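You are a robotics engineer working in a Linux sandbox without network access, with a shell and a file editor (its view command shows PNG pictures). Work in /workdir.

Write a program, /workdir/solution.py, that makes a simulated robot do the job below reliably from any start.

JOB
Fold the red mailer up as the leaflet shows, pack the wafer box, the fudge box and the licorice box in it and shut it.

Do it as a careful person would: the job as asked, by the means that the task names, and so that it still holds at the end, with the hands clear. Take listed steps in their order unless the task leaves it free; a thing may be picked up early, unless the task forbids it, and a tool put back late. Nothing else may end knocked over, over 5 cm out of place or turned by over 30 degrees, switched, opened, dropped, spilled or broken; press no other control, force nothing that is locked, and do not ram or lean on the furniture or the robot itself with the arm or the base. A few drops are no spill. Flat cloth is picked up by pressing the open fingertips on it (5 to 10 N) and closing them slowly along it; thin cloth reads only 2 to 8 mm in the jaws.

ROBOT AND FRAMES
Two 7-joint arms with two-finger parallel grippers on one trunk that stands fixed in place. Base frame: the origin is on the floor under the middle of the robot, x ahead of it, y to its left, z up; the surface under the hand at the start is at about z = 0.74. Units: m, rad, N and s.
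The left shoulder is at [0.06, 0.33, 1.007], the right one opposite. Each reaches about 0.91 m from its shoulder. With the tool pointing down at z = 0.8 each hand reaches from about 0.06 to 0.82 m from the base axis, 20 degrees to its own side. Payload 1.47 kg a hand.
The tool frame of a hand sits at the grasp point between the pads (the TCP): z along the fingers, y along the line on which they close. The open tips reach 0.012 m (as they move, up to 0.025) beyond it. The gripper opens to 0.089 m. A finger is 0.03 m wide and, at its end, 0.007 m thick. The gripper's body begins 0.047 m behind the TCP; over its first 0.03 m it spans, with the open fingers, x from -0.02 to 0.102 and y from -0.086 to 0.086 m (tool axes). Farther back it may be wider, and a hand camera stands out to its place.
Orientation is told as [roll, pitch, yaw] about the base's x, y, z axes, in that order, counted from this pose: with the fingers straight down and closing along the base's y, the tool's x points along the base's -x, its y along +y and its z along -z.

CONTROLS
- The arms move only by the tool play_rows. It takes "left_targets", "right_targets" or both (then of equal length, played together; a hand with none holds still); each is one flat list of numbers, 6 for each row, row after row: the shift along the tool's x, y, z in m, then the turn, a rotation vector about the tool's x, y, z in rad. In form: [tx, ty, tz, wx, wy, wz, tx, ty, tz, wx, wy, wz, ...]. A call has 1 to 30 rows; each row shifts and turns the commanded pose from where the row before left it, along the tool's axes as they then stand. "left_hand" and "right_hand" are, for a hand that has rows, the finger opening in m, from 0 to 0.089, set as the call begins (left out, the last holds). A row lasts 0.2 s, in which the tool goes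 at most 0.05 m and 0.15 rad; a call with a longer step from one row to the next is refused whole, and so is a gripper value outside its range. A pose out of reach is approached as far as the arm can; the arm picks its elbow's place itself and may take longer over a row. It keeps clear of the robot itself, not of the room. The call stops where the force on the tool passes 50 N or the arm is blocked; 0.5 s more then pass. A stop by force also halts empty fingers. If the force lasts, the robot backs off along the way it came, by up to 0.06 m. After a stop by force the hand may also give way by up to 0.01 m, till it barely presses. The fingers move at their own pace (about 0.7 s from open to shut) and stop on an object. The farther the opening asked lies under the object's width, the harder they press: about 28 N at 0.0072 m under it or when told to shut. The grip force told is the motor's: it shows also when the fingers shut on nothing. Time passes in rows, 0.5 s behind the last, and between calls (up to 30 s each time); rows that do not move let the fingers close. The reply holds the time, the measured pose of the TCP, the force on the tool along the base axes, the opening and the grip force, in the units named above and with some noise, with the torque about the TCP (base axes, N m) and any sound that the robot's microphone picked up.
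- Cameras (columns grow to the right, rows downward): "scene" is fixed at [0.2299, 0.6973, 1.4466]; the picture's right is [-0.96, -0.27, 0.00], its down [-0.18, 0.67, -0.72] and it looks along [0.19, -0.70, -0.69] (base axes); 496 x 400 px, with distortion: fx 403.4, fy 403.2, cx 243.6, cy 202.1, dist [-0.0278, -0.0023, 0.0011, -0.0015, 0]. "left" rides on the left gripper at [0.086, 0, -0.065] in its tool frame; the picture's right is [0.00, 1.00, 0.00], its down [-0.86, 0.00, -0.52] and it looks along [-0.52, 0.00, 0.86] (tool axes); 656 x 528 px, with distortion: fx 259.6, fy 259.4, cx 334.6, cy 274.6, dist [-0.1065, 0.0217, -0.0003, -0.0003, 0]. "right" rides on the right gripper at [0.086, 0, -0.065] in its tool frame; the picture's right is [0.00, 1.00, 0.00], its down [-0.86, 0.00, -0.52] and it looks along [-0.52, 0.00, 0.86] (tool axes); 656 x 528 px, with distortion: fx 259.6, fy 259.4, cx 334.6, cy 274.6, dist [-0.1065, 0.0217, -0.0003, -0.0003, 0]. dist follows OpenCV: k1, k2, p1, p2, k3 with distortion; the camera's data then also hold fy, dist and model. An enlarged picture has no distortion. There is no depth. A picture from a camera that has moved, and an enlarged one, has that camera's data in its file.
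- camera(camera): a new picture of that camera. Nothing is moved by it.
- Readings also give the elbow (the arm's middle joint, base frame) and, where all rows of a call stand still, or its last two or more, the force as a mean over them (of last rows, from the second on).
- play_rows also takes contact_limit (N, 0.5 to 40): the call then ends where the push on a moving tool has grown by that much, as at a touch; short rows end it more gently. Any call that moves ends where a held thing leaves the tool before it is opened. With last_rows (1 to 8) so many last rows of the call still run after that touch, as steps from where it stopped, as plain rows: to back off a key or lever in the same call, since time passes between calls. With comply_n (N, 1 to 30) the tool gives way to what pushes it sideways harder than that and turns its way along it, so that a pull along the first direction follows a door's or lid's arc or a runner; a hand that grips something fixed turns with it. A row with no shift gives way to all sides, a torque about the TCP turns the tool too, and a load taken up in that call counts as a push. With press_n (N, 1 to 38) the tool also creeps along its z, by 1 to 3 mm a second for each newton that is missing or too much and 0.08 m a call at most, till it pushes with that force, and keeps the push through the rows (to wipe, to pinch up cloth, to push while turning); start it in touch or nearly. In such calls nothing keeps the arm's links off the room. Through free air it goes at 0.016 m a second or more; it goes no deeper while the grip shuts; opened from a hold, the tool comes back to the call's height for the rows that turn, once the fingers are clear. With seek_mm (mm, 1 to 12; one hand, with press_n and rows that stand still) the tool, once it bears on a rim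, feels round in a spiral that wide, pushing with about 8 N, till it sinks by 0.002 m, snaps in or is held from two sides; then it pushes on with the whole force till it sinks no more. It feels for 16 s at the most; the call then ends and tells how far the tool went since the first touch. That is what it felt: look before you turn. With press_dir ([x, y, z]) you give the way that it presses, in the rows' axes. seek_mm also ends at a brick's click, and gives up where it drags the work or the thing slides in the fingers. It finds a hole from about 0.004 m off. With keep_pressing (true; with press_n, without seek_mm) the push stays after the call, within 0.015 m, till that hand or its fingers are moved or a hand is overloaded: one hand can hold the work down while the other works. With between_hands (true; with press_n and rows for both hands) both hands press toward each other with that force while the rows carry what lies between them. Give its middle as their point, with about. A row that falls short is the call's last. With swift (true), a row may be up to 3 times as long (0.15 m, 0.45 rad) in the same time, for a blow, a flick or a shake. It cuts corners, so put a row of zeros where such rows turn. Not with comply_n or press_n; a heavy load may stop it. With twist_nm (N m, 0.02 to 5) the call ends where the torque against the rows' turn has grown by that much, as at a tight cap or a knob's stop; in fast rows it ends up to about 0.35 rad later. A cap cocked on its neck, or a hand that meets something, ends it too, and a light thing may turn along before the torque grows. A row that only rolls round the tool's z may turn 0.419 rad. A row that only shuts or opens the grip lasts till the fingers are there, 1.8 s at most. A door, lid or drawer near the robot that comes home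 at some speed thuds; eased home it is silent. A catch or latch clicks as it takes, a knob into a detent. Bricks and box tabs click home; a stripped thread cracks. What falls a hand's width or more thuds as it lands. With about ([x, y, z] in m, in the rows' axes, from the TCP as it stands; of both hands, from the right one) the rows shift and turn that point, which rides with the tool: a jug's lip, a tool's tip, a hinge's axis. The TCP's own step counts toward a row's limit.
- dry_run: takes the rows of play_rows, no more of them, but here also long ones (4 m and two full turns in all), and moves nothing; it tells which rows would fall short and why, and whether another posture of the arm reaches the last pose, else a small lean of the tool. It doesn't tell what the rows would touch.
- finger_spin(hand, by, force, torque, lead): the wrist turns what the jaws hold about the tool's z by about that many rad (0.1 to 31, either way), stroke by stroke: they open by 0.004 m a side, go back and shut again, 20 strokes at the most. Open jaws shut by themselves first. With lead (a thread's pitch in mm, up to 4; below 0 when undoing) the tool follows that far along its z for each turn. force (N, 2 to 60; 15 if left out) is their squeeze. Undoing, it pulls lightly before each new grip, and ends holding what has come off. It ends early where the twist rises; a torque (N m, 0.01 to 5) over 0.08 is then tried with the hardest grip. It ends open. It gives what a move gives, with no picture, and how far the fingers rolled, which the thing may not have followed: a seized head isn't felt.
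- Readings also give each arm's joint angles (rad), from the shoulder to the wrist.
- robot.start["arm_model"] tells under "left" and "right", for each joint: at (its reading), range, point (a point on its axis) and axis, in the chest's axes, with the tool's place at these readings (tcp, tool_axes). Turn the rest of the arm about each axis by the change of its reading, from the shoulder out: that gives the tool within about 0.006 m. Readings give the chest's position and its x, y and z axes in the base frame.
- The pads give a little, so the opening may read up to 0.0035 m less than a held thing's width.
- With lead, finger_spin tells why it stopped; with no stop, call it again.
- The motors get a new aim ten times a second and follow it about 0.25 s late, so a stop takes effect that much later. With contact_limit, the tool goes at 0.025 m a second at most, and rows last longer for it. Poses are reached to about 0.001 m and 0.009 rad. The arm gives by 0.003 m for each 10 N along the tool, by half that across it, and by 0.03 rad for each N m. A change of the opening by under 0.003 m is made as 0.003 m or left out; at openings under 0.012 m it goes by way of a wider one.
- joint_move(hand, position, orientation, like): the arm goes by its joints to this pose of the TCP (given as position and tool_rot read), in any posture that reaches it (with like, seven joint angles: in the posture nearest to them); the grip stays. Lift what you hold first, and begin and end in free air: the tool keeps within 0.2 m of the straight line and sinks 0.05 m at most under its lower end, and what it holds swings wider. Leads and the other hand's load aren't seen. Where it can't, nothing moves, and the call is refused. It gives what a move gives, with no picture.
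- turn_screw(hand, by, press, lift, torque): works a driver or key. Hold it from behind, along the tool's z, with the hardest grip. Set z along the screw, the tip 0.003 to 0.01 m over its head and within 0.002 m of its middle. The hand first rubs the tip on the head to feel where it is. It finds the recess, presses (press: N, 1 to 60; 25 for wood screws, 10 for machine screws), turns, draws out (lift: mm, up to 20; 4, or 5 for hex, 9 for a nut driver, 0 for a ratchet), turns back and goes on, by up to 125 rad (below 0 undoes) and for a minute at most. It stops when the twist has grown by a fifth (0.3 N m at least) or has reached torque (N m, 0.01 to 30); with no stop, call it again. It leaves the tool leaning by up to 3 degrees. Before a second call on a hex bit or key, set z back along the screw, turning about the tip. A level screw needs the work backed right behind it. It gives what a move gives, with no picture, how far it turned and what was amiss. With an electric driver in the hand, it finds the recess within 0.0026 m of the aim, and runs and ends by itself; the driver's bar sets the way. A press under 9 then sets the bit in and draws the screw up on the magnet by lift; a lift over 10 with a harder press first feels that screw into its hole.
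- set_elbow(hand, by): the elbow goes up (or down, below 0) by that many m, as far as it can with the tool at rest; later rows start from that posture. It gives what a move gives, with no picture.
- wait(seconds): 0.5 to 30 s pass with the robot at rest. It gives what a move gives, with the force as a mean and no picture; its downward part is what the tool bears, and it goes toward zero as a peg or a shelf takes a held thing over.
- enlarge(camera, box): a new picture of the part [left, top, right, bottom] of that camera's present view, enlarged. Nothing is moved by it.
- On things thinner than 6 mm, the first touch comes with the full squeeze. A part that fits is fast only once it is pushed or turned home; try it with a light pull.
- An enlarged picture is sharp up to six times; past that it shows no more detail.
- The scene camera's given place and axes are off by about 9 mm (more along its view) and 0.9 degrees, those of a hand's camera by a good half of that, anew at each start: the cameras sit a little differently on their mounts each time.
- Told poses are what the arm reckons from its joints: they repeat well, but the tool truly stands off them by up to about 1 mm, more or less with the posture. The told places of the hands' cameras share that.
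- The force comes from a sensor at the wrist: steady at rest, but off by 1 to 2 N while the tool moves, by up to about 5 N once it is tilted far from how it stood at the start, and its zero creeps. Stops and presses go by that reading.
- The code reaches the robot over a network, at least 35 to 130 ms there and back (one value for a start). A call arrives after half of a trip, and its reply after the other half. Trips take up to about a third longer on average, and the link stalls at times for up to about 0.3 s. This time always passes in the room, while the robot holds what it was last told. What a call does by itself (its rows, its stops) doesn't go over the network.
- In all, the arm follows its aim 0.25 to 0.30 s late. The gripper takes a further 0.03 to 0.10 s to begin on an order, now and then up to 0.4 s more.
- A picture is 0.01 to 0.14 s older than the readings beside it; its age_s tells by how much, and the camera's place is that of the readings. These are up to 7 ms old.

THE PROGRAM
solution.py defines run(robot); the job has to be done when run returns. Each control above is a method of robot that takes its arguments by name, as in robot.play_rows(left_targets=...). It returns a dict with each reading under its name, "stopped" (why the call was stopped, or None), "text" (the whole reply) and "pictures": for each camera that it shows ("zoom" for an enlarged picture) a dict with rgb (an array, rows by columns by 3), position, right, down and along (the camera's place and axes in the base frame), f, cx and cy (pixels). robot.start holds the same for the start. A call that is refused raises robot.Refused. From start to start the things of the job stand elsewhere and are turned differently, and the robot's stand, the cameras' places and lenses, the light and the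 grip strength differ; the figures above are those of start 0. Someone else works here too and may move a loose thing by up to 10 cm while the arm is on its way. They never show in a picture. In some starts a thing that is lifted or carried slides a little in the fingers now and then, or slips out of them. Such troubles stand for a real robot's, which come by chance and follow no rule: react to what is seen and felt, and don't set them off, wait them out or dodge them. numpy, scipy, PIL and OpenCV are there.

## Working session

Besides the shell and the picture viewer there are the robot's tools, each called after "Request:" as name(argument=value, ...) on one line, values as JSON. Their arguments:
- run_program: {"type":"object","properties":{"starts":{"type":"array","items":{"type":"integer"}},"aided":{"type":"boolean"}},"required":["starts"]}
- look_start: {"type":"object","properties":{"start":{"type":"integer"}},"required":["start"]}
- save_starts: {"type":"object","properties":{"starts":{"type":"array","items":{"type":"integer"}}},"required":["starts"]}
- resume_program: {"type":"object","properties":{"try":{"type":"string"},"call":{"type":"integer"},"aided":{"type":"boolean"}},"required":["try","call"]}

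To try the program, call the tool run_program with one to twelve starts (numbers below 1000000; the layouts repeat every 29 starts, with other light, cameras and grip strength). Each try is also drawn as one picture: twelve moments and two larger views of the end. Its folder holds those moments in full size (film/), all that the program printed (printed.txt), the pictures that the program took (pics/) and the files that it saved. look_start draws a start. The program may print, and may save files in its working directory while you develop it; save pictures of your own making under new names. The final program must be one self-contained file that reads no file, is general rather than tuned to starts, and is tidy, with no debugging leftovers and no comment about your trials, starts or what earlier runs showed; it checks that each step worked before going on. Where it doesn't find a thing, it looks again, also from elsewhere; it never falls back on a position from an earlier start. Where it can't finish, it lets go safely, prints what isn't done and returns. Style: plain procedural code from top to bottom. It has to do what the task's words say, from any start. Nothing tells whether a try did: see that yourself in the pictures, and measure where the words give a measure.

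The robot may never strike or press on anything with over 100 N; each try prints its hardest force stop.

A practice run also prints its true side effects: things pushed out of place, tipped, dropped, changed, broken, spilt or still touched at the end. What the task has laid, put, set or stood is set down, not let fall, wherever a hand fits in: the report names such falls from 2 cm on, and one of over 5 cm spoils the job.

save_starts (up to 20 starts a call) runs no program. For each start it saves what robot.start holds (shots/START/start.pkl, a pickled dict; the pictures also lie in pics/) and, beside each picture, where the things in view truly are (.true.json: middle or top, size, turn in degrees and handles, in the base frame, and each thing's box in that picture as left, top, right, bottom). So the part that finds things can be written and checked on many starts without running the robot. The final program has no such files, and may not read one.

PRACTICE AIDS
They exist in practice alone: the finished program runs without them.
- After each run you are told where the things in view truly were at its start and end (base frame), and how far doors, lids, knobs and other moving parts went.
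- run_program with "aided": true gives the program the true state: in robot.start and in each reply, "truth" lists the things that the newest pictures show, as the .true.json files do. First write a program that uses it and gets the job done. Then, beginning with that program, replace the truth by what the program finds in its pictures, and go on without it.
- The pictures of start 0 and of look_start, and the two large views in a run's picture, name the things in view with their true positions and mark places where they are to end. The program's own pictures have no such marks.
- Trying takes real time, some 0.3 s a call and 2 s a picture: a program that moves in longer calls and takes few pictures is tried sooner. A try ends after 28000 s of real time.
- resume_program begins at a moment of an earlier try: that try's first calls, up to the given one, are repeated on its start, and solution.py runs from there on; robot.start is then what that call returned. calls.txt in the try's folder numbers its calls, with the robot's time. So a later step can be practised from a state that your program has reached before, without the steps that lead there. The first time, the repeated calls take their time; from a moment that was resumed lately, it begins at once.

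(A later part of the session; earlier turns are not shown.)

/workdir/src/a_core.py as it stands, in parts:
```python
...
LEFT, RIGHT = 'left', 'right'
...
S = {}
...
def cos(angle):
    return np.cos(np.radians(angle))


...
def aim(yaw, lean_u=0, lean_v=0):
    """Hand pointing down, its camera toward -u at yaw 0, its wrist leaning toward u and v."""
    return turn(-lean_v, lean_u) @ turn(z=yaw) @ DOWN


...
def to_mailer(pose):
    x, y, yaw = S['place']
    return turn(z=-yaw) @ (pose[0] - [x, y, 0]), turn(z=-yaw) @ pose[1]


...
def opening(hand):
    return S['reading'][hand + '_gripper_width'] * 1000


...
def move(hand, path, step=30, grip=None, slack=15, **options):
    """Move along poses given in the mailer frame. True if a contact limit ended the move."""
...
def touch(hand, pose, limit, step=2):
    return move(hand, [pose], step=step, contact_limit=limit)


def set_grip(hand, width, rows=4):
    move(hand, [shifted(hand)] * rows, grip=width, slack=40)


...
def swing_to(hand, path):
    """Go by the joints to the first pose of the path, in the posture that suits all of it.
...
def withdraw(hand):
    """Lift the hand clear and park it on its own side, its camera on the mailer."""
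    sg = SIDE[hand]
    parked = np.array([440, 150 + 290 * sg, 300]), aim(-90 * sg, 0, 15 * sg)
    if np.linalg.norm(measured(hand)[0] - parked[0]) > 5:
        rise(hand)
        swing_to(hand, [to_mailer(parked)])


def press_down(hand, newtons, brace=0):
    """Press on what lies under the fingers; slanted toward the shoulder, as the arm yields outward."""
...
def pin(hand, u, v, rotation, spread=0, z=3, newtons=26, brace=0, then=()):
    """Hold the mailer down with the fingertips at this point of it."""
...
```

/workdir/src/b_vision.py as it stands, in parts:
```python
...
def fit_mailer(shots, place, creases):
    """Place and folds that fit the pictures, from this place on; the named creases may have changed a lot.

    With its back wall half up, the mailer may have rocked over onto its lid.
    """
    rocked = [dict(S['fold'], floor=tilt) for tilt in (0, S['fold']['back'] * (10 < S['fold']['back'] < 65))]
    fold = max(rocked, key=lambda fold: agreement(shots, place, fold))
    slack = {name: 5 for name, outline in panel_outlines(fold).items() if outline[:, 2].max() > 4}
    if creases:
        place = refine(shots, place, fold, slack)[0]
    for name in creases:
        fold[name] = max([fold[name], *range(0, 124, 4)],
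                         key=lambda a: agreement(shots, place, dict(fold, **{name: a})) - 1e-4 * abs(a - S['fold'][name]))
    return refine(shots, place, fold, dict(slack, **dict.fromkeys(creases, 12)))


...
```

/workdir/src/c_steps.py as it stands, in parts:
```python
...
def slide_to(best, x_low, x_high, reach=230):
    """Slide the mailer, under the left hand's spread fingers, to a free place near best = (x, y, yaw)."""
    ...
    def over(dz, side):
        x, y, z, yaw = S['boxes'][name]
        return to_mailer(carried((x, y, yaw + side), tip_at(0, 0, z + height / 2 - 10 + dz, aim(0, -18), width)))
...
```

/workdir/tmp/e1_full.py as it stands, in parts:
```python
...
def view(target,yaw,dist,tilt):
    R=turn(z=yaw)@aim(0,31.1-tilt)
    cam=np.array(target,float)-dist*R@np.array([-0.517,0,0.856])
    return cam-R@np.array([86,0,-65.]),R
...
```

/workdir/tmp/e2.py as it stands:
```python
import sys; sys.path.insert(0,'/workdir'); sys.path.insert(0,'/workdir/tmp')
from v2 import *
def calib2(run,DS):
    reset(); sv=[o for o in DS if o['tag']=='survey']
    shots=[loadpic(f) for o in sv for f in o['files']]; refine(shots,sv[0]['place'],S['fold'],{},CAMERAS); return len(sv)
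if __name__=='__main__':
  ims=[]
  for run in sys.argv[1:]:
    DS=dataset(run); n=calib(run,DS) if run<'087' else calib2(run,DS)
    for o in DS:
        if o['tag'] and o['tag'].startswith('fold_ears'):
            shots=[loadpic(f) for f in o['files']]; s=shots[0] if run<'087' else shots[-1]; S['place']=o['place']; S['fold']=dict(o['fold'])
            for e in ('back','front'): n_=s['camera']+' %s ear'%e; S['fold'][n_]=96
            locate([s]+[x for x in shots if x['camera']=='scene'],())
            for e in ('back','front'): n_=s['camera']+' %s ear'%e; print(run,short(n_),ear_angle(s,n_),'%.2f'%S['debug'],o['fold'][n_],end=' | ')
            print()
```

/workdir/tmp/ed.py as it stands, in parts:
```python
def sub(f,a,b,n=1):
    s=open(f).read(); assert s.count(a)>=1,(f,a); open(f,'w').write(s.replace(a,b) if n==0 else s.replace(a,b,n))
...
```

```bash
cd /workdir && cat src/c_steps.py
```

```text
# ---------------------------------------------------------------- sliding the mailer

def room(place, x_low, x_high, reach):
    """How far the mailer at `place` stays inside its limits and off the boxes and the board round them."""
    gaps = [place[0] - x_low, x_high - place[0]]
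    for box in S['boxes'].values():
        u, v, _ = turn(z=-place[2]) @ [box[0] - place[0], box[1] - place[1], 0]
        for low, high in (((-53, -230), (53, 0)), ((-15, -reach), (15, 0)), ((-114, -137), (214, 0))):
            gaps.append(np.hypot(*(np.clip((u, v), low, high) - (u, v))) - 80)
    return min(gaps)


def slide_to(best, x_low, x_high, reach=230):
    """Slide the mailer, under the left hand's spread fingers, to a free place near best = (x, y, yaw)."""
    x_high = max(x_high, x_low + 20)
    places = [np.array([x, y, yaw]) for x in np.linspace(x_low + 10, x_high - 10, 7) for y in range(140, 300, 10) for yaw in range(-15, 11, 5)]
    goal = min(places, key=lambda place: np.linalg.norm((place - best) / (40, 40, 10)) + max(0, 9 - room(place, x_low, x_high, reach)))

    def way():
        """The fingers slip a little, and turn the mailer only while it slides, so a turn makes a detour."""
        miss = goal - S['place']
        miss = miss / max(1, np.hypot(*miss[:2]) / 110, abs(miss[2]) / 30)
        shift = turn(z=-S['place'][2]) @ [miss[0], miss[1], 0] * (1.1 + 5 / max(5, np.hypot(*miss[:2])))
        detour = np.clip(2.5 * abs(miss[2]) - np.hypot(*miss[:2]) / 3, 0, 50)
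        return [np.array([shift[0], shift[1], 1.1 * miss[2]]) * part + [0, detour * sin(180 * part), 0] for part in np.linspace(0, 1, 7)[1:]]
    for tries in range(8):
        miss, spare = goal - S['place'], tries or 6
        if np.hypot(*miss[:2]) < 23 + 2 * spare and abs(miss[2]) < 5 + spare / 2 and room(S['place'], x_low, x_high, reach) > -spare:
            withdraw(LEFT)
            return
        overhangs = S['fold']['front'] < 30 and S['place'][0] - 190 * sin(S['place'][2]) < S['table'][0] + 55
        pin(LEFT, 0, 60 if overhangs else 190, aim(90), spread=74, newtons=20, then=way())
        start, places = shifted(LEFT), way()
        move(LEFT, [carried(place, start) for place in places], step=7, press_n=20)
        note('slid', LEFT)
        S['place'] = S['place'] + 0.88 * turn(z=S['place'][2]) @ places[-1]
        rise(LEFT)
        look(LEFT)
    raise RuntimeError('the mailer would not slide to the working place')


# ---------------------------------------------------------------- folding

def peel(hand, edge, facing, radius, push, start, top):
    """Lift a panel off the table by its free edge: push against the edge and go up round the crease.

    `edge` is the point in the flat blank, `facing` the edge's direction, `radius` its distance from the
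    crease and `start` the crease's present angle. True if the edge still bears on the finger at `top`.
    """
    outward, back, rotation = turn(z=facing)[:, 0], turn(z=90 * round(facing / 90))[:, 0], turn(z=facing) @ aim(0, -2)
    at = lambda out, z, a=0: tip_at(*[*edge, z + radius * sin(a)] + out * outward - radius * (1 - cos(a)) * back, rotation, edge=1)
    if start > 24:
        move(hand, [at(15, -14, start)] + [at(-2, -14, a) for a in np.linspace(start, max(start, top), 4)], step=8)
        return True
    move(hand, [at(8, 40), at(6, 8)])
    touch(hand, at(6, -6), 2)
    floor = tip_now(hand, 1)[2] - min(8, radius * sin(start))
    move(hand, [at(6, floor + 0.8, start)])
    if touch(hand, at(-10, floor + 0.8, start), 3, step=1):
        out = (to_mailer(measured(hand))[0] - at(0, 0, start)[0]) @ outward + 0.5
        move(hand, [at(out + 0.5, floor + 0.8, start), at(out, floor - 2, start)])
        arc = [to_world(at(out, floor - 2, start + (top - start) * part ** 1.3)) for part in np.linspace(0, 1, top // 2 - 1)]
        for rows in (arc[:1] * 13 + arc[:17], arc[17:]):
            if rows:
                play(hand, rows, press_n=push, press_dir=[float(x) for x in rotation.T @ -outward])
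                S['target'][hand] = rows[-1]
            if force(hand) @ outward < 1.2:
                break
        note('peel out %.1f floor %.1f' % (out, floor), hand)
        S['target'][hand] = measured(hand)
    return force(hand) @ outward > 1.2


def lift_edge(hand, edge, facing, radius, push, crease, top):
    """Peel a panel till it stays off the table, then once more with the fingers well under its edge."""
    outward = turn(z=facing)[:, 0]
    for _ in range(8):
        start = max(S['fold'][crease], 0)
        ajar = radius * sin(start) > 4.5
        if peel(hand, edge, facing, radius, push, start, top if ajar else 34) and ajar:
            return
        move(hand, [shifted(hand, *20 * outward), raised(shifted(hand, *35 * outward), 90)], slack=40)
        S['target'][hand] = measured(hand)
        look(hand, crease)
    raise RuntimeError(f'the {crease} panel did not come off the table')


def fold_front_wall():
    near, far = S['table']
    slide_to((490, 170, 0), near + 135, min(far - 285, 560))
    pin(LEFT, 15, -20, aim(180, 10, 35), newtons=28, brace=-10)
    over = [edge_at(180, 51.5 + 48 * cos(a) + 1.5 * sin(a), 68, 1.5 + 48 * sin(a) - 1.5 * cos(a), (a - 90) / 2)
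            for a in range(90, 154, 7)]
    approach(RIGHT, [edge_at(180, 120, 20, z, -2) for z in (40, 0)] + over)
    lift_edge(RIGHT, (-114, -20), 180, 62.5, 13, 'front', 54)
    move(RIGHT, [shifted(RIGHT, du=20, dz=4)], step=5, slack=40)
    note('front up', RIGHT)
    keep_up(LEFT)
    S['target'][RIGHT] = measured(RIGHT)
    move(RIGHT, over)
    note('front over', RIGHT)
    wait(15)
    move(RIGHT, over[::-1] + [edge_at(180, 72, 68, 52, 0), edge_at(180, 82, 68, 120, 0)])
    S['fold'].update({'front': 87, 'left front ear': -15, 'right front ear': -15})


def start_back_wall():
    """Raise the back wall by the rear edge of a lid wing; farther out, the lid's crease would give first."""
    at = lambda a, under, lean: tip_at(53 + 144 * cos(a), 115, 144 * sin(a) - under, aim(19, 0, lean), edge=1)
    up = [at(42, 8, 0), at(52, 9, 5), at(62, 10, 12), at(74, 12, 15), at(86, 12, 15)]
    near, far = S['table']
    slide_to((490, 170, 0), near + 60, min(far - 285, 510), reach=267 if far > 760 else 230)
    pin(RIGHT, 0, 45, aim(0, -8, -20), newtons=23)
    approach(LEFT, [at(0, -40, 0), at(0, 0, 0)] + up)
    lift_edge(LEFT, (195.7, 115), 19, 144, 9, 'back', 34)
    move(LEFT, up, step=10, slack=40)
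    note('back up', LEFT)
    wait(3)
    move(LEFT, [shifted(LEFT, du=15, dv=50), shifted(LEFT, du=15, dv=110, dz=40)], slack=40)
    S['fold']['back'] = 35


def fold_back_wall():
    """Swing the half raised lid over by its end, then press the back wall well past upright."""
    def by_end(a):
        radius = 219 - np.interp(a, [90, 140], [0, 25])
        return edge_at(0, 51.5 + radius * cos(a), -45, radius * sin(a) - np.interp(a, [90, 140], [20, 0]), np.interp(a, [40, 80], [-10, -1]))
    on_lid = lambda r, a: edge_at(0, 51.5 + r * cos(a) + 1.5 * sin(a), -45, 1.5 + r * sin(a) - 1.5 * cos(a), 22)
    over = [on_lid(190, 135), on_lid(140, 134), on_lid(75, 138), on_lid(75, 149)]
    pin(RIGHT, 0, -195, aim(90, 0, -10), spread=50)
    swing = [by_end(a) for a in np.linspace(S['fold']['back'] - 9, 135, 14)]
    approach(LEFT, swing + over)
    move(LEFT, swing, step=12)
    note('back 135', LEFT)
    move(LEFT, over, step=12)
    note('back over', LEFT)
    wait(15)
    move(LEFT, [on_lid(80, 130), on_lid(190, 125), on_lid(260, 120)], step=20)
    S['fold'].update({'back': 86, 'left back ear': -8, 'right back ear': -8})


def slide_for_sides():
    near, far = S['table']
    slide_to((500, 170, 0), max(near + 60, 455), min(far - 175, 530), reach=267)


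def pin_floor(hand):
    pin(hand, 0, 48 * SIDE[hand], aim(8 * SIDE[hand], -6, 8 * SIDE[hand]))


def fold_ear(hand, end):
    """Take the wall (end: 1 back, -1 front) between the fingers from the side, so that one folds its ear in."""
    sg = SIDE[hand]

    def at(inward, v, width, dz=0):
        rotation = aim(90 * sg, 0, sg * np.interp(v, [90, 122], [62, 56])) @ turn(z=10 * sg if end > 0 else 0)
        return tip_at(end * (53.5 - inward + width / 2), sg * v, 38 + dz, rotation, width, 1)
    push = [at(10, 120, 46), at(26, 108, 46), at(33, 90, 46), at(33, 83, 46)]
    approach(hand, [at(-40, 165, 46, 25), at(-40, 122, 46)] + push + [at(10.5, 64, 10)], grip=46)
    move(hand, [at(-40, 122, 46)])
    move(hand, push, step=8)
    for width, v in ((33, 72), (25, 66), (17, 64), (10, 64)):
        move(hand, [at(width + 0.5, v, width)] * 2, grip=width)
    wait(3)
    note('ear', hand)
    move(hand, [at(26, 72, 32), at(32, 85, 32), at(32, 110, 32), at(32, 165, 32, 25), at(32, 200, 32, 60)], step=12, grip=32)
    S['fold'][f"{hand} {'back' if end > 0 else 'front'} ear"] = 96


def fold_ears(hand):
    ears = {f'{hand} back ear': 1, f'{hand} front ear': -1}
    slide_for_sides()
    pin_floor(OTHER[hand])
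    for name, end in ears.items():
        if S['fold'][name] < 70:
            fold_ear(hand, end)
    move(hand, [tip_at(0, 200 * SIDE[hand], 100, aim(90 * SIDE[hand], 0, 56 * SIDE[hand]))])
    shot = next(shot for shot in look(hand) if shot['camera'] == hand)
    S['fold'].update({name: ear_angle(shot, name) for name in ears})
    if min(S['fold'][name] for name in ears) < 70:
        raise RuntimeError(f'a {hand} ear did not stay in')


def raise_side(hand):
    """Peel the side flap up by its tab, which creases the inner wall, then swing the outer wall up."""
    sg = SIDE[hand]
    at = lambda v, z, lean, u=0: edge_at(90 * sg, v, -sg * u, z, lean)
    under = [at(200, 49, 2), at(184, 48, 2), at(166, 44, 2), at(186, 42, 30, -8), at(184, 40, 60, -8)]
    up = [at(93.4 + 102 * cos(a), 1.5 + 102 * sin(a), 62, -16) for a in range(30, 106, 15)]
    away = [at(100, 135, 62, -16), at(215, 150, 62, -16), at(240, 200, 25, -16)]
    if hand == LEFT:
        slide_for_sides()
    pin_floor(OTHER[hand])
    approach(hand, [at(233, 40, -2), at(233, 0, -2)] + under + up + away)
    lift_edge(hand, (0, 227 * sg), 90 * sg, 64, 14, f'{hand} inner', 40)
    move(hand, under, step=8, slack=40)
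    move(hand, up, step=14, slack=40)
    note('side up', hand)
    wait(3)
    move(hand, away, slack=40)
    S['fold'].update({f'{hand} outer': 48, f'{hand} top': 8, f'{hand} inner': 32})


def roll_side(hand):
    """Take the raised side between the fingers, fold its inner wall down and press the tab home."""
    sg = SIDE[hand]

    def at(v, z, width):
        rotation = aim(180, -np.interp(z, [35, 56], [38, 42]))
        return tip_at(np.interp(z, [35, 56], [17, 5]), sg * (v + width / 2), z, rotation, width)
    stages = [(54, [(190, 150), (185, 90), (100, 104), (66, 104), (52, 92), (48, 76), (48, 56)]),
              (44, [(52, 42)]), (30, [(66, 34)]), (18, [(78, 31)] * 2)]
    if S['fold'][f'{hand} inner'] > 55:
        stages[:1] = [(89, [(58, 140), (58, 46)]), (70, [(52, 50)] * 2), (54, [(48, 52)] * 2)]
    if S['fold'][f'{OTHER[hand]} outer'] > 75:
        pin_rim(OTHER[hand])
    else:
        pin_floor(OTHER[hand])
    approach(hand, [at(v, z, width) for width, way in stages for v, z in way], grip=stages[0][0])
    for width, way in stages:
        move(hand, [at(v, z, width) for v, z in way], step=10, grip=width)
    clicked = S['clicks'] = 0
    for width, most in D.get('cycles', ((9, 30), (6, 38), (10, 38), (7, 42))):
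        v = 85.5
        move(hand, [at(v, 30, width)] * 4, grip=width, slack=45)
        for z in range(24, -20, -2):
            move(hand, [at(v, z, width)], slack=45)
            v += np.clip(0.3 * (sg * force(hand)[1] - 2), 0, 1)
            clicked += S['clicks'] > 0
            if clicked > 3 or force(hand)[2] > (42 if clicked else most):
                break
        note('rolled z%d %s' % (z, clicked), hand)
        if clicked:
            break
    S['target'][hand] = measured(hand)
    set_grip(hand, 24)
    move(hand, [shifted(hand, du=-40, dz=70)], slack=40)
    if not clicked:
        S['fold'].update({f'{hand} top': 36, f'{hand} inner': 74})
        raise RuntimeError(f'the {hand} tab did not click home')
    S['fold'].update({f'{hand} {name}': 90 for name in ('outer', 'top', 'inner', 'front ear', 'back ear')})


def pin_rim(hand):
    sg = SIDE[hand]
    pin(hand, -22, 103.4 * sg, aim(-90 * sg, 0, 15 * sg), spread=34, z=60, newtons=24)


def fold_wing(hand):
    """Take the upright lid between the fingers from the side, so that one folds its wing in."""
    sg = SIDE[hand]
    at = lambda inward, v, width, dz=0: tip_at(52.5 - inward + width / 2, sg * v, 132 + dz, aim(90 * sg, 0, 64 * sg), width, 1)
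    push = [at(10, 118, 50), at(30, 102, 50), at(37, 82, 50), at(37, 75, 50)]
    pin_rim(OTHER[hand])
    approach(hand, [at(-25, 175, 50, 25), at(-25, 120, 50)] + push + [at(10.5, 56, 10)], grip=50)
    move(hand, [at(-25, 160, 50), at(-25, 120, 50)])
    move(hand, push, step=8)
    for width, v in ((35, 64), (25, 58), (17, 56), (10, 56)):
        move(hand, [at(width + 0.5, v, width)] * 2, grip=width)
    wait(3)
    note('wing', hand)
    move(hand, [at(26, 64, 32), at(32, 77, 32), at(32, 102, 32), at(32, 170, 32, 25), at(32, 200, 32, 40)], step=12, grip=32)
    S['fold'][f'{hand} wing'] = 96


def fold_tuck():
    """Take the tuck flap from the side and roll it a little past square; it has to keep some spring to hold the lid."""
    at = lambda a, v: tip_at(52 - 34 * sin(a), v, 164.6 + 34 * cos(a), turn(y=-a) @ aim(-90, 0, 73), 10)
    roll = [at(a, 54) for a in np.linspace(0, 106, 8)]
    pin_rim(RIGHT)
    approach(LEFT, [at(0, 130)] + roll + [at(50, 130)], grip=40)
    move(LEFT, roll[:1], step=15)
    set_grip(LEFT, 6)
    move(LEFT, roll)
    note('tuck', LEFT)
    move(LEFT, [at(75, 54), at(52, 54)])
    set_grip(LEFT, 30)
    move(LEFT, [at(52, 130), at(52, 170)])
    S['fold']['tuck'] = 50


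def shut_lid(hand):
    """Lead the lid down with its corner between the fingers, one holding the tuck flap in, then press it home."""
    sg = SIDE[hand]

    def inset(lid, lean, width):
        along, normal = np.array([sin(lid), -cos(lid)]), np.array([cos(lid), sin(lid)])
        flap = np.array([cos(lid + 116), sin(lid + 116)])
        return (1.5 + flap @ (width * np.array([cos(lean), sin(lean)]) - 1.5 * normal)) / (flap @ along)

    def at(lid, lean, width, back=None, du=0, dz=0):
        back = inset(lid, lean, width) if back is None else back
        u = 51.5 - (100 - back) * sin(lid) + 1.5 * cos(lid) - width / 2 * cos(lean)
        z = 64.6 + (100 - back) * cos(lid) + 1.5 * sin(lid) - width / 2 * sin(lean)
        return tip_at(u + du, 15 * sg, z + dz, aim(-90 * sg, -lean), width)
    lead = [at(lid, max(0, lid - 32), 42) for lid in (0, 10, 20, 32, 45, 55, 60, 64, 68)]
    enter = [at(70, 18, 42, inset(68, 36, 42)), at(72, 0, 42, inset(68, 36, 42))]
    lower = [at(74, 0, 58, 36), at(76, 0, 58, 34), at(78, 0, 58, 32), at(84, 0, 58, 30)]
    pin_rim(OTHER[hand])
    approach(hand, [at(-3, 0, 48, dz=90)] + lead + enter + lower, grip=48)
    rotation, origin = panel_frames(S['fold'])['tuck']
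    onto_flap = np.clip((rotation @ [253, 0, 0] + origin)[0] - 5.5, 10, 30)
    move(hand, [at(-3, 0, 48, du=onto_flap, dz=70)])
    move(hand, [at(-3, 0, 48, du=onto_flap, dz=32), at(-3, 0, 48, du=7, dz=16), at(-2, 0, 48)], step=6)
    note('onflap %.0f' % onto_flap, hand)
    if force(hand)[2] < 1.5:
        raise RuntimeError('the finger missed the tuck flap')
    move(hand, lead + enter, step=6, grip=42)
    note('entered', hand)
    move(hand, lower, step=6, grip=58)
    for lid in range(88, 100, 2):
        move(hand, [at(lid, 0, 58, 28)])
        if force(hand)[2] > 10:
            break
    note('pressed', hand)
    wait(10)
    move(hand, [shifted(hand, dz=80)])
    S['fold'].update({'lid': 91, 'tuck': 89})


# ---------------------------------------------------------------- packing

def pick(name):
    """Take a box across its width, looking again from close by till it lies where the hand is sent."""
    _, width, height = BOXES[name]['size']

    def over(dz, side):
        x, y, z, yaw = S['boxes'][name]
        return to_mailer(carried((x, y, yaw + side), tip_at(0, 0, z + height / 2 - 10 + dz, aim(0, -18), width)))
    for _ in range(4):
        before = S['boxes'][name]
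        side = max((0, 180), key=lambda side: best_posture(RIGHT, [to_world(over(dz, side)) for dz in (130, 0)])[1])
        rise(RIGHT, 170)
        swing_to(RIGHT, [over(130, side), over(0, side)])
        shots = [take(RIGHT)]
        see_box(shots, name)
        side += 180 * round((before[3] - S['boxes'][name][3]) / 180)
        if np.linalg.norm((S['boxes'][name] - before)[:2]) < 25 and abs(wrap(S['boxes'][name][3] - before[3], 180)) < 15:
            before = S['boxes'][name]
            move(RIGHT, [over(45, side)], grip=width + 22)
            see_box(shots + [take(RIGHT)], name)
            side += 180 * round((before[3] - S['boxes'][name][3]) / 180)
            if np.linalg.norm((S['boxes'][name] - before)[:2]) < 10:
                break
    else:
        raise RuntimeError(f'the {name} box did not keep still')
    move(RIGHT, [over(30, side)])
    move(RIGHT, [over(0, side)], step=8)
    set_grip(RIGHT, width - 3, 6)
    S['taken from'] = to_world(over(0, side))
    move(RIGHT, [over(110, side)])
    note('picked ' + name, RIGHT)


def see_box(shots, name):
    box = find_box(shots, name)
    if box is None:
        raise RuntimeError(f'the {name} box was not seen')
    S['boxes'][name] = box


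def pack(name):
    box = BOXES[name]
    _, width, height = box['size']
    if name not in S['boxes']:
        see_box(look_round(()), name)
    pick(name)
    u, v, floor = box['spot']
    rotation = turn(0, -18 if box['yaw'] else 0) @ turn(z=box['yaw']) @ aim(0, -18)
    at = lambda du, dv, z: tip_at(u + du, v + dv, z, rotation, width)
    low = floor + height - 10
    way = [at(-35, -230 - v, 125), at(-35, 0, 120), at(-12, 0, 88), at(0, 0, 60), at(0, 0, low + 12)]
    swing_to(RIGHT, way)
    look(RIGHT)
    move(RIGHT, way[1:2])
    move(RIGHT, way[2:3], step=12)
    if move(RIGHT, way[3:], step=4, contact_limit=4) and tip_now(RIGHT)[2] > 51:
        raise RuntimeError(f'the {name} box did not go into the mailer')
    touch(RIGHT, at(0, 0, low - 4), 2, step=1)
    note('down ' + name, RIGHT)
    S['taken from'] = None
    move(RIGHT, [shifted(RIGHT, dz=1)] * 3, grip=width + 6)
    move(RIGHT, way[3:0:-1], step=15)
    shot, spot = take(RIGHT), to_world(([u, v, floor + height / 2], DOWN))[0]
    mask = box_mask(shot, name, np.array([*spot, S['place'][2] + box['yaw']]))
    note('seen %.2f' % np.mean(box_votes(shot, name)[1][mask]))
    if np.mean(box_votes(shot, name)[1][mask]) > 0.15:
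        S['packed'].add(name)
    move(RIGHT, way[:1])


# ---------------------------------------------------------------- the job

def clear_hands():
    """Put back a box that is still held, let go of the mailer and park both hands."""
    if S['taken from'] is not None:
        above = raised(to_mailer(S['taken from']), 150)
        rise(RIGHT)
        swing_to(RIGHT, [above, to_mailer(S['taken from'])])
        touch(RIGHT, to_mailer(S['taken from']), 3, step=5)
        S['taken from'] = None
        set_grip(RIGHT, opening(RIGHT) + 15)
    for hand in sorted(SIDE, key=lambda hand: -measured(hand)[0][2]):
        S['target'][hand] = measured(hand)
        if S['reading'][hand + '_gripper_force'] > 3 and 3 < opening(hand) < 70:
            set_grip(hand, opening(hand) + 14)
        withdraw(hand)


def carry_out(action, arguments, angles):
    """Do a step and look at what came of it, again if need be. `angles`: the least that its creases must keep."""
    for _ in range(4):
        try:
            action(*arguments)
            finished = True
        except RuntimeError as trouble:
            print(f'Trying again: {trouble}.')
            finished = False
        clear_hands()
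        shots = look_round(angles)
        if action is pack and arguments[0] not in S['packed']:
            see_box(shots, *arguments)
        elif (finished or angles) and all(S['fold'][name] >= least for name, least in angles.items()):
            return
    raise RuntimeError('four tries were not enough')


def begin(robot):
    start = robot.start
    S.update(robot=robot, reading=start, arm_model=start['arm_model'], chest=np.array(start['chest position']) * 1000 - TABLE,
             fold=dict.fromkeys(PANELS, 0.0), place=np.zeros(3), mount={camera: np.zeros(6) for camera in CAMERAS},
             clicks=0, packed=set())
    S['target'], S['taken from'] = {hand: measured(hand) for hand in SIDE}, None


STEPS = [('fold up the front wall', fold_front_wall, (), {'front': 76}),
         ('lift the back wall', start_back_wall, (), {'back': 18}),
         ('fold up the back wall', fold_back_wall, (), {'back': 76}),
         *[(f'fold in the {hand} ears', fold_ears, (hand,), {}) for hand in (RIGHT, LEFT)],
         *[(f'raise the {hand} side', raise_side, (hand,), {f'{hand} outer': 28}) for hand in (LEFT, RIGHT)],
         *[(f'roll the {hand} side in', roll_side, (hand,), {f'{hand} outer': 78}) for hand in (RIGHT, LEFT)],
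         *[(f'pack the {name} box', pack, (name,), {}) for name in BOXES],
         ('fold the right wing', fold_wing, (RIGHT,), {'right wing': 75}),
         ('fold the tuck flap', fold_tuck, (), {'tuck': 30}),
         ('fold the left wing', fold_wing, (LEFT,), {'left wing': 75}),
         ('shut the lid', shut_lid, (LEFT,), {'lid': 80, 'tuck': 0})]
```

View /workdir/tmp/o.png

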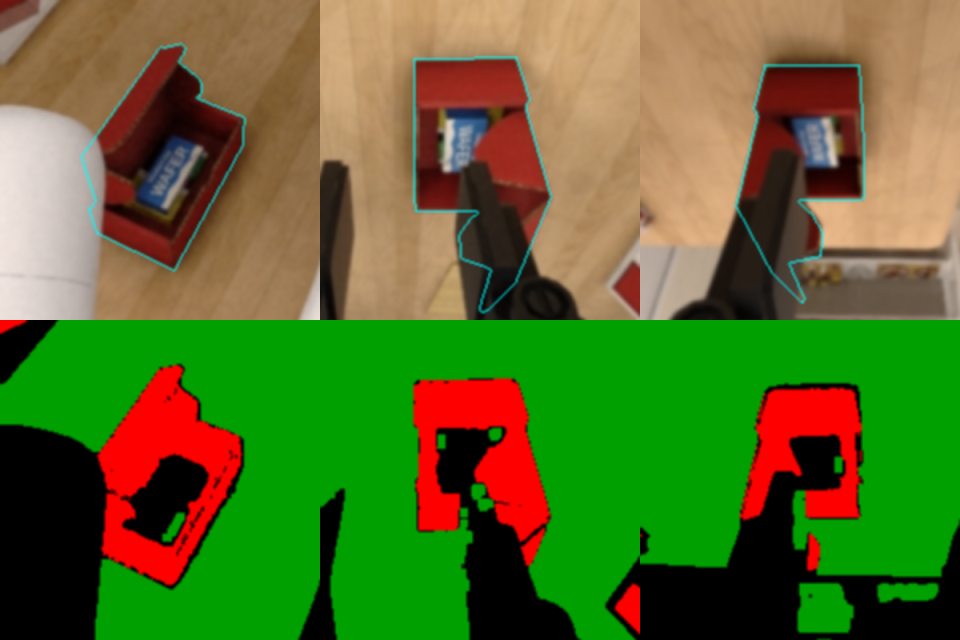

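```bash
cd /workdir && cat tmp/ed.py tmp/lg.py tmp/w1.py; ls; ls runs 2>/dev/null | tail -20
```

```text
def sub(f,a,b,n=1):
    s=open(f).read(); assert s.count(a)>=1,(f,a); open(f,'w').write(s.replace(a,b) if n==0 else s.replace(a,b,n))
def func(f,name,new):
    import re
    s=open(f).read(); a=s.index('def %s('%name); m=re.search(r'\n\n\n(?=\S)',s[a:]); b=a+m.start() if m else len(s.rstrip('\n'))
    open(f,'w').write(s[:a]+new.strip('\n')+s[b:])
A,M,V,W,C=['/workdir/src/'+x for x in('a_core.py','b_model.py','b_vision.py','b_world.py','c_steps.py')]
import sys,pickle,glob,numpy as np
sys.path.insert(0,'/workdir')
from off import *
np.set_printoptions(precision=1,suppress=True,linewidth=220)
d=glob.glob('/workdir/runs/%s'%(sys.argv[1].replace(':','_start') if ':' in sys.argv[1] else sys.argv[1]+'_*'))[0]; L=pickle.load(open(d+'/log.pkl','rb')); a,b=int(sys.argv[2]),int(sys.argv[3]); TT={}; last={}
for i in range(0,min(b,len(L))):
    n,k,r,p,tag=L[i]
    TT.update({t['name'].replace('red mailer ',''):t for t in r.get('truth',[])})
    if i<a-1: continue
    h=k.get('hand') or ('left' if 'left_targets' in k else 'right' if 'right_targets' in k else None)
    o='%d %s'%(i+1,n[:5]); S['place']=true_place(TT); S['reading']=r
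    if h: o+=' %s n%d %s tip%s F%s w%.0f'%(h[0],len(k.get(h+'_targets',[]))//6,''.join('%s%s'%(x[0],k[x]) for x in('press_n','contact_limit') if x in k),tip_now(h),force(h).round(0),opening(h))
    if h and 'o' in sys.argv[4:]: o+=' other%s F%s'%(measured(OTHER[h])[0],force(OTHER[h]).round(0))
    if h and 'q' in sys.argv[4:]: o+=' q%s'%np.round(r[h+'_joint angles'],2).tolist()
    F=true_fold(TT); ch={k:v for k,v in F.items() if abs(v-last.get(k,0))>1.5}; last.update(ch)
    if np.abs(S['place']-last.get('place',0)).max()>1.2: o+=' M%s'%S['place']; last['place']=S['place']
    print(o,' '.join('%s=%.0f'%(short(k),v) for k,v in ch.items()),tag or '')
import sys; sys.path.insert(0,'/workdir'); sys.path.insert(0,'/workdir/tmp')
from e2 import *
run=sys.argv[1]; call=int(sys.argv[2]); DS=dataset(run); calib2(run,DS)
o=min(DS,key=lambda o:abs(o['call']-call)); shots=[loadpic(f) for f in o['files']]; S['place']=o['place']; S['fold']=dict(o['fold'])
name=sys.argv[3]
print(o['call'],o['tag'],{a:[round(float(agreement([s],o['place'],dict(o['fold'],**{name:a}))),3) for s in shots] for a in (0,40,60,80,100)})
locate(shots,[name]); print(S['fold'][name],S['debug'])
def crop(s):
    im=overlay(s,S['place'],S['fold'],False); ys,xs=np.nonzero(silhouette(s,S['place'],S['fold'])); c=(int(xs.mean()),int(ys.mean()))
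    v=np.where(s['vote'][...,None]>0,[255,0,0],np.where(s['vote'][...,None]<0,[0,160,0],[0,0,0])).astype(np.uint8)
    return [cv2.resize(cv2.getRectSubPix(i,(200,200),c),None,fx=2,fy=2) for i in (im,v)]
C=[crop(s) for s in shots]; sheet([c[0] for c in C]+[c[1] for c in C],len(C),'/workdir/tmp/o.png',0.8)
__pycache__
build.sh
ds.py
e1.py
geo.py
kin.py
lib.py
lib0.py
lib1.py
mock.py
mont.py
off.py
pics
runs
shots
solution.py
src
start0
tmp
vis.py
085_start17
086_start17
087_start35
087_start46
088_start29
088_start31
088_start46
088_start47
089_start29
089_start31
089_start32
089_start34
089_start36
089_start37
090_start31
090_start32
090_start33
090_start38
090_start39
090_start41
```

```bash
cd /workdir/tmp && cat > p10.py <<'EOF'
from ed import *
# parking with open fingers
sub(A,"""        swing_to(hand, [to_mailer(parked)])
""","""        swing_to(hand, [to_mailer(parked)])
    if opening(hand) < 85:
        set_grip(hand, 88)
""")
sub(A,'park it on its own side, its camera on the mailer."""','park it on its own side, its camera on the mailer and its fingers out of the view."""')
sub(V,"- 1e-4 * abs(a - S['fold'][name]))","- 2e-4 * abs(a - S['fold'][name]))")
# back wall
sub(C,"slide_to((490, 170, 0), near + 135, min(far - 285, 560))","slide_to((470, 170, 0), near + 135, min(far - 285, 560))")
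sub(C,"slide_to((490, 170, 0), near + 60, min(far - 285, 510), reach","slide_to((470, 170, 0), near + 60, min(far - 285, 495), reach")
sub(C,"""    pin(RIGHT, 0, -195, aim(90, 0, -10), spread=50)
""","""    pin(RIGHT, 0.4 * S['fold']['floor'], -195, aim(90, 0, -10), spread=50)
""")
# roll retry
sub(C,"""        stages[:1] = [(89, [(58, 140), (58, 46)]), (70, [(52, 50)] * 2), (54, [(48, 52)] * 2)]
""","""        v = 43 + 63 * cos(S['fold'][f'{hand} outer'])
        stages[:1] = [(64, [(v, 130), (v, 48)]), (54, [(v + 5, 48)] * 2 + [(48, 50)])]
""")
sub(C,"""    move(RIGHT, [over(0, side)], step=8)
    set_grip""","""    if touch(RIGHT, over(0, side), 5, step=5):
        raise RuntimeError(f'the fingers came down on the {name} box')
    set_grip""")
EOF
python3 p10.py; cd ..; cat mock.py | head -80; cat tmp/m1.py; sed -n 1,40p off.py
```

```text
# kinematic mock: runs the steps with a teleporting robot, records posture margins
import sys, pickle, numpy as np, time
src=''.join(open('/workdir/src/'+f).read() for f in ('a_core.py','b_model.py','c_steps.py'))
G={}; exec(src,G); globals().update({k:v for k,v in G.items() if not k.startswith('__')})
LOG=[]
class Mock:
    def __init__(s):
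        s.start=pickle.load(open('/workdir/shots/4/start.pkl','rb')); s.r={k:v for k,v in s.start.items() if k!='pictures'}; s.r['text']='click'
    def setp(s,h,p,R):
        s.r=dict(s.r); s.r[h+'_position']=p; s.r[h+'_tool_rot']=Rotation.from_matrix(R@DOWN).as_euler('xyz')
    def play_rows(s,**k):
        h='left' if 'left_targets' in k else 'right'; p=np.array(s.r[h+'_position']); R=Rotation.from_euler('xyz',s.r[h+'_tool_rot']).as_matrix()@DOWN
        rows=np.reshape(k[h+'_targets'],(-1,6))
        if 'contact_limit' in k: rows=rows[:max(1,len(rows)//2)]
        q=np.array([s.r[h+'_joint angles']]); m=9
        for r in rows:
            p=p+R@r[:3]; R=R@Rotation.from_rotvec(r[3:]).as_matrix()
            q,e=follow(h,q,(p*1000-TABLE,R),3); mm=(posture_margin(h,q)-e/10)[0]
            if mm<m: m=mm; qm=q[0]
        s.setp(h,p,R); s.r[h+'_joint angles']=q[0]; s.r['stopped']='touch' if 'contact_limit' in k else None
        if 'press_dir' in k: s.r[h+'_ft_force']=-10*R@k['press_dir']
        LOG.append((name(),h,m,qm)); return s.r
    def joint_move(s,hand,position,orientation,like):
        s.setp(hand,np.array(position),Rotation.from_euler('xyz',orientation).as_matrix()@DOWN); s.r[hand+'_joint angles']=like; return s.r
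    def wait(s,seconds): return s.r
def name():
    f=sys._getframe(2); n=[]
    while f: n.append(f.f_code.co_name); f=f.f_back
    n=[x for x in n if x not in('play','move','touch','approach','set_grip','press_down','<module>','main','trial','<lambda>')]
    return n[0] if n[0]!='pin' else 'pin:'+n[1]
G['look']=lambda *a,**k:None; G['note']=lambda *a,**k:None
def trial(place,fold,f):
    LOG.clear(); begin(Mock()); S['place']=np.array(place,float); S['fold'].update(fold); f()
    out={}
    for n,h,m,q in LOG:
        k=n+'/'+h[0]
        if k not in out or m<out[k][0]: out[k]=(m,q)
    return out
def show(tag,out,lim=0.35,q=False):
    print(tag,'min %.2f'%min(v[0] for v in out.values()),' '.join('%s=%.2f%s'%(k,v[0],np.round(v[1],1) if q else '') for k,v in out.items() if v[0]<lim),flush=True)
UP={'front':87,'back':87,'tuck':16}
import sys; sys.path.insert(0,'/workdir')
from mock import *
for x,y in ((350,130),(350,220),(450,150),(540,130),(540,200)):
    show('front %d %d'%(x,y),trial((x,y,0),{},fold_front_wall),q=True)
for x,y,a in ((340,130,0),(340,220,0),(340,220,10),(420,150,0),(450,130,0),(450,130,15),(460,200,0),(460,200,15)):
    show('back %d %d %d'%(x,y,a),trial((x,y,a),{'front':87},fold_back_wall),q=True)
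for x,y,a in ((470,130,0),(470,220,0),(420,150,0),(520,150,0),(450,280,0)):
    show('ears %d %d %d'%(x,y,a),trial((x,y,a),UP,lambda:(fold_ears(),fold_sides(),close_mailer())),q=True)
# offline access to the program's vision
import sys,glob,json,pickle,numpy as np,cv2,time
from PIL import Image
np.set_printoptions(precision=1,suppress=True,linewidth=200)
src=''.join(open(f).read() for f in ['/workdir/src/a_core.py']+sorted(glob.glob('/workdir/src/b_*.py'))+['/workdir/src/c_steps.py','/workdir/src/dev.py'])
exec(src,globals())
def loadpic(f):
    c=json.load(open(f.replace('.png','.json'))); c['rgb']=np.array(Image.open(f).convert('RGB'))
    if c.get('dist') is None: c.pop('dist',None)
    n=f.split('_')[-1][:-4]; s=prepare('scene' if n=='zoom' else n,c); s['file']=f; return s
def reset(): S['mount']={c:np.zeros(6) for c in('left','right','scene')}; S['fold']={n:0. for n in PANELS}
def overlay(shot,place,fold,matches=True):
    im=np.clip(shot['rgb'],0,255).astype(np.uint8).copy(); m=silhouette(shot,place,fold)
    cv2.drawContours(im,cv2.findContours(m,cv2.RETR_LIST,cv2.CHAIN_APPROX_NONE)[0],-1,(0,255,255),1)
    if matches:
        for p in outline_matches(shot,place,fold,3)[2]: cv2.circle(im,tuple(int(round(x)) for x in p),1,(0,0,255),-1)
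    return im
def topview(shot,place,ur,vr,res,z=3):
    u=np.arange(*ur,res); v=np.arange(vr[1],vr[0],-res); P=np.stack([*np.meshgrid(u,v),np.full((len(v),len(u)),z)],-1)@turn(z=place[2]).T+[place[0],place[1],0]
    return cv2.remap(shot['rgb'],project(shot,P).astype(np.float32),None,cv2.INTER_CUBIC)
def sheet(ims,cols,out,sc=1):
    h=max(i.shape[0] for i in ims); w=max(i.shape[1] for i in ims); M=np.zeros((h*((len(ims)+cols-1)//cols),w*cols,3),np.uint8)
    for k,i in enumerate(ims): M[k//cols*h:k//cols*h+i.shape[0],k%cols*w:k%cols*w+i.shape[1]]=np.clip(i,0,255)
    Image.fromarray(cv2.resize(M,None,fx=sc,fy=sc,interpolation=cv2.INTER_AREA)).save(out)
reset()
```

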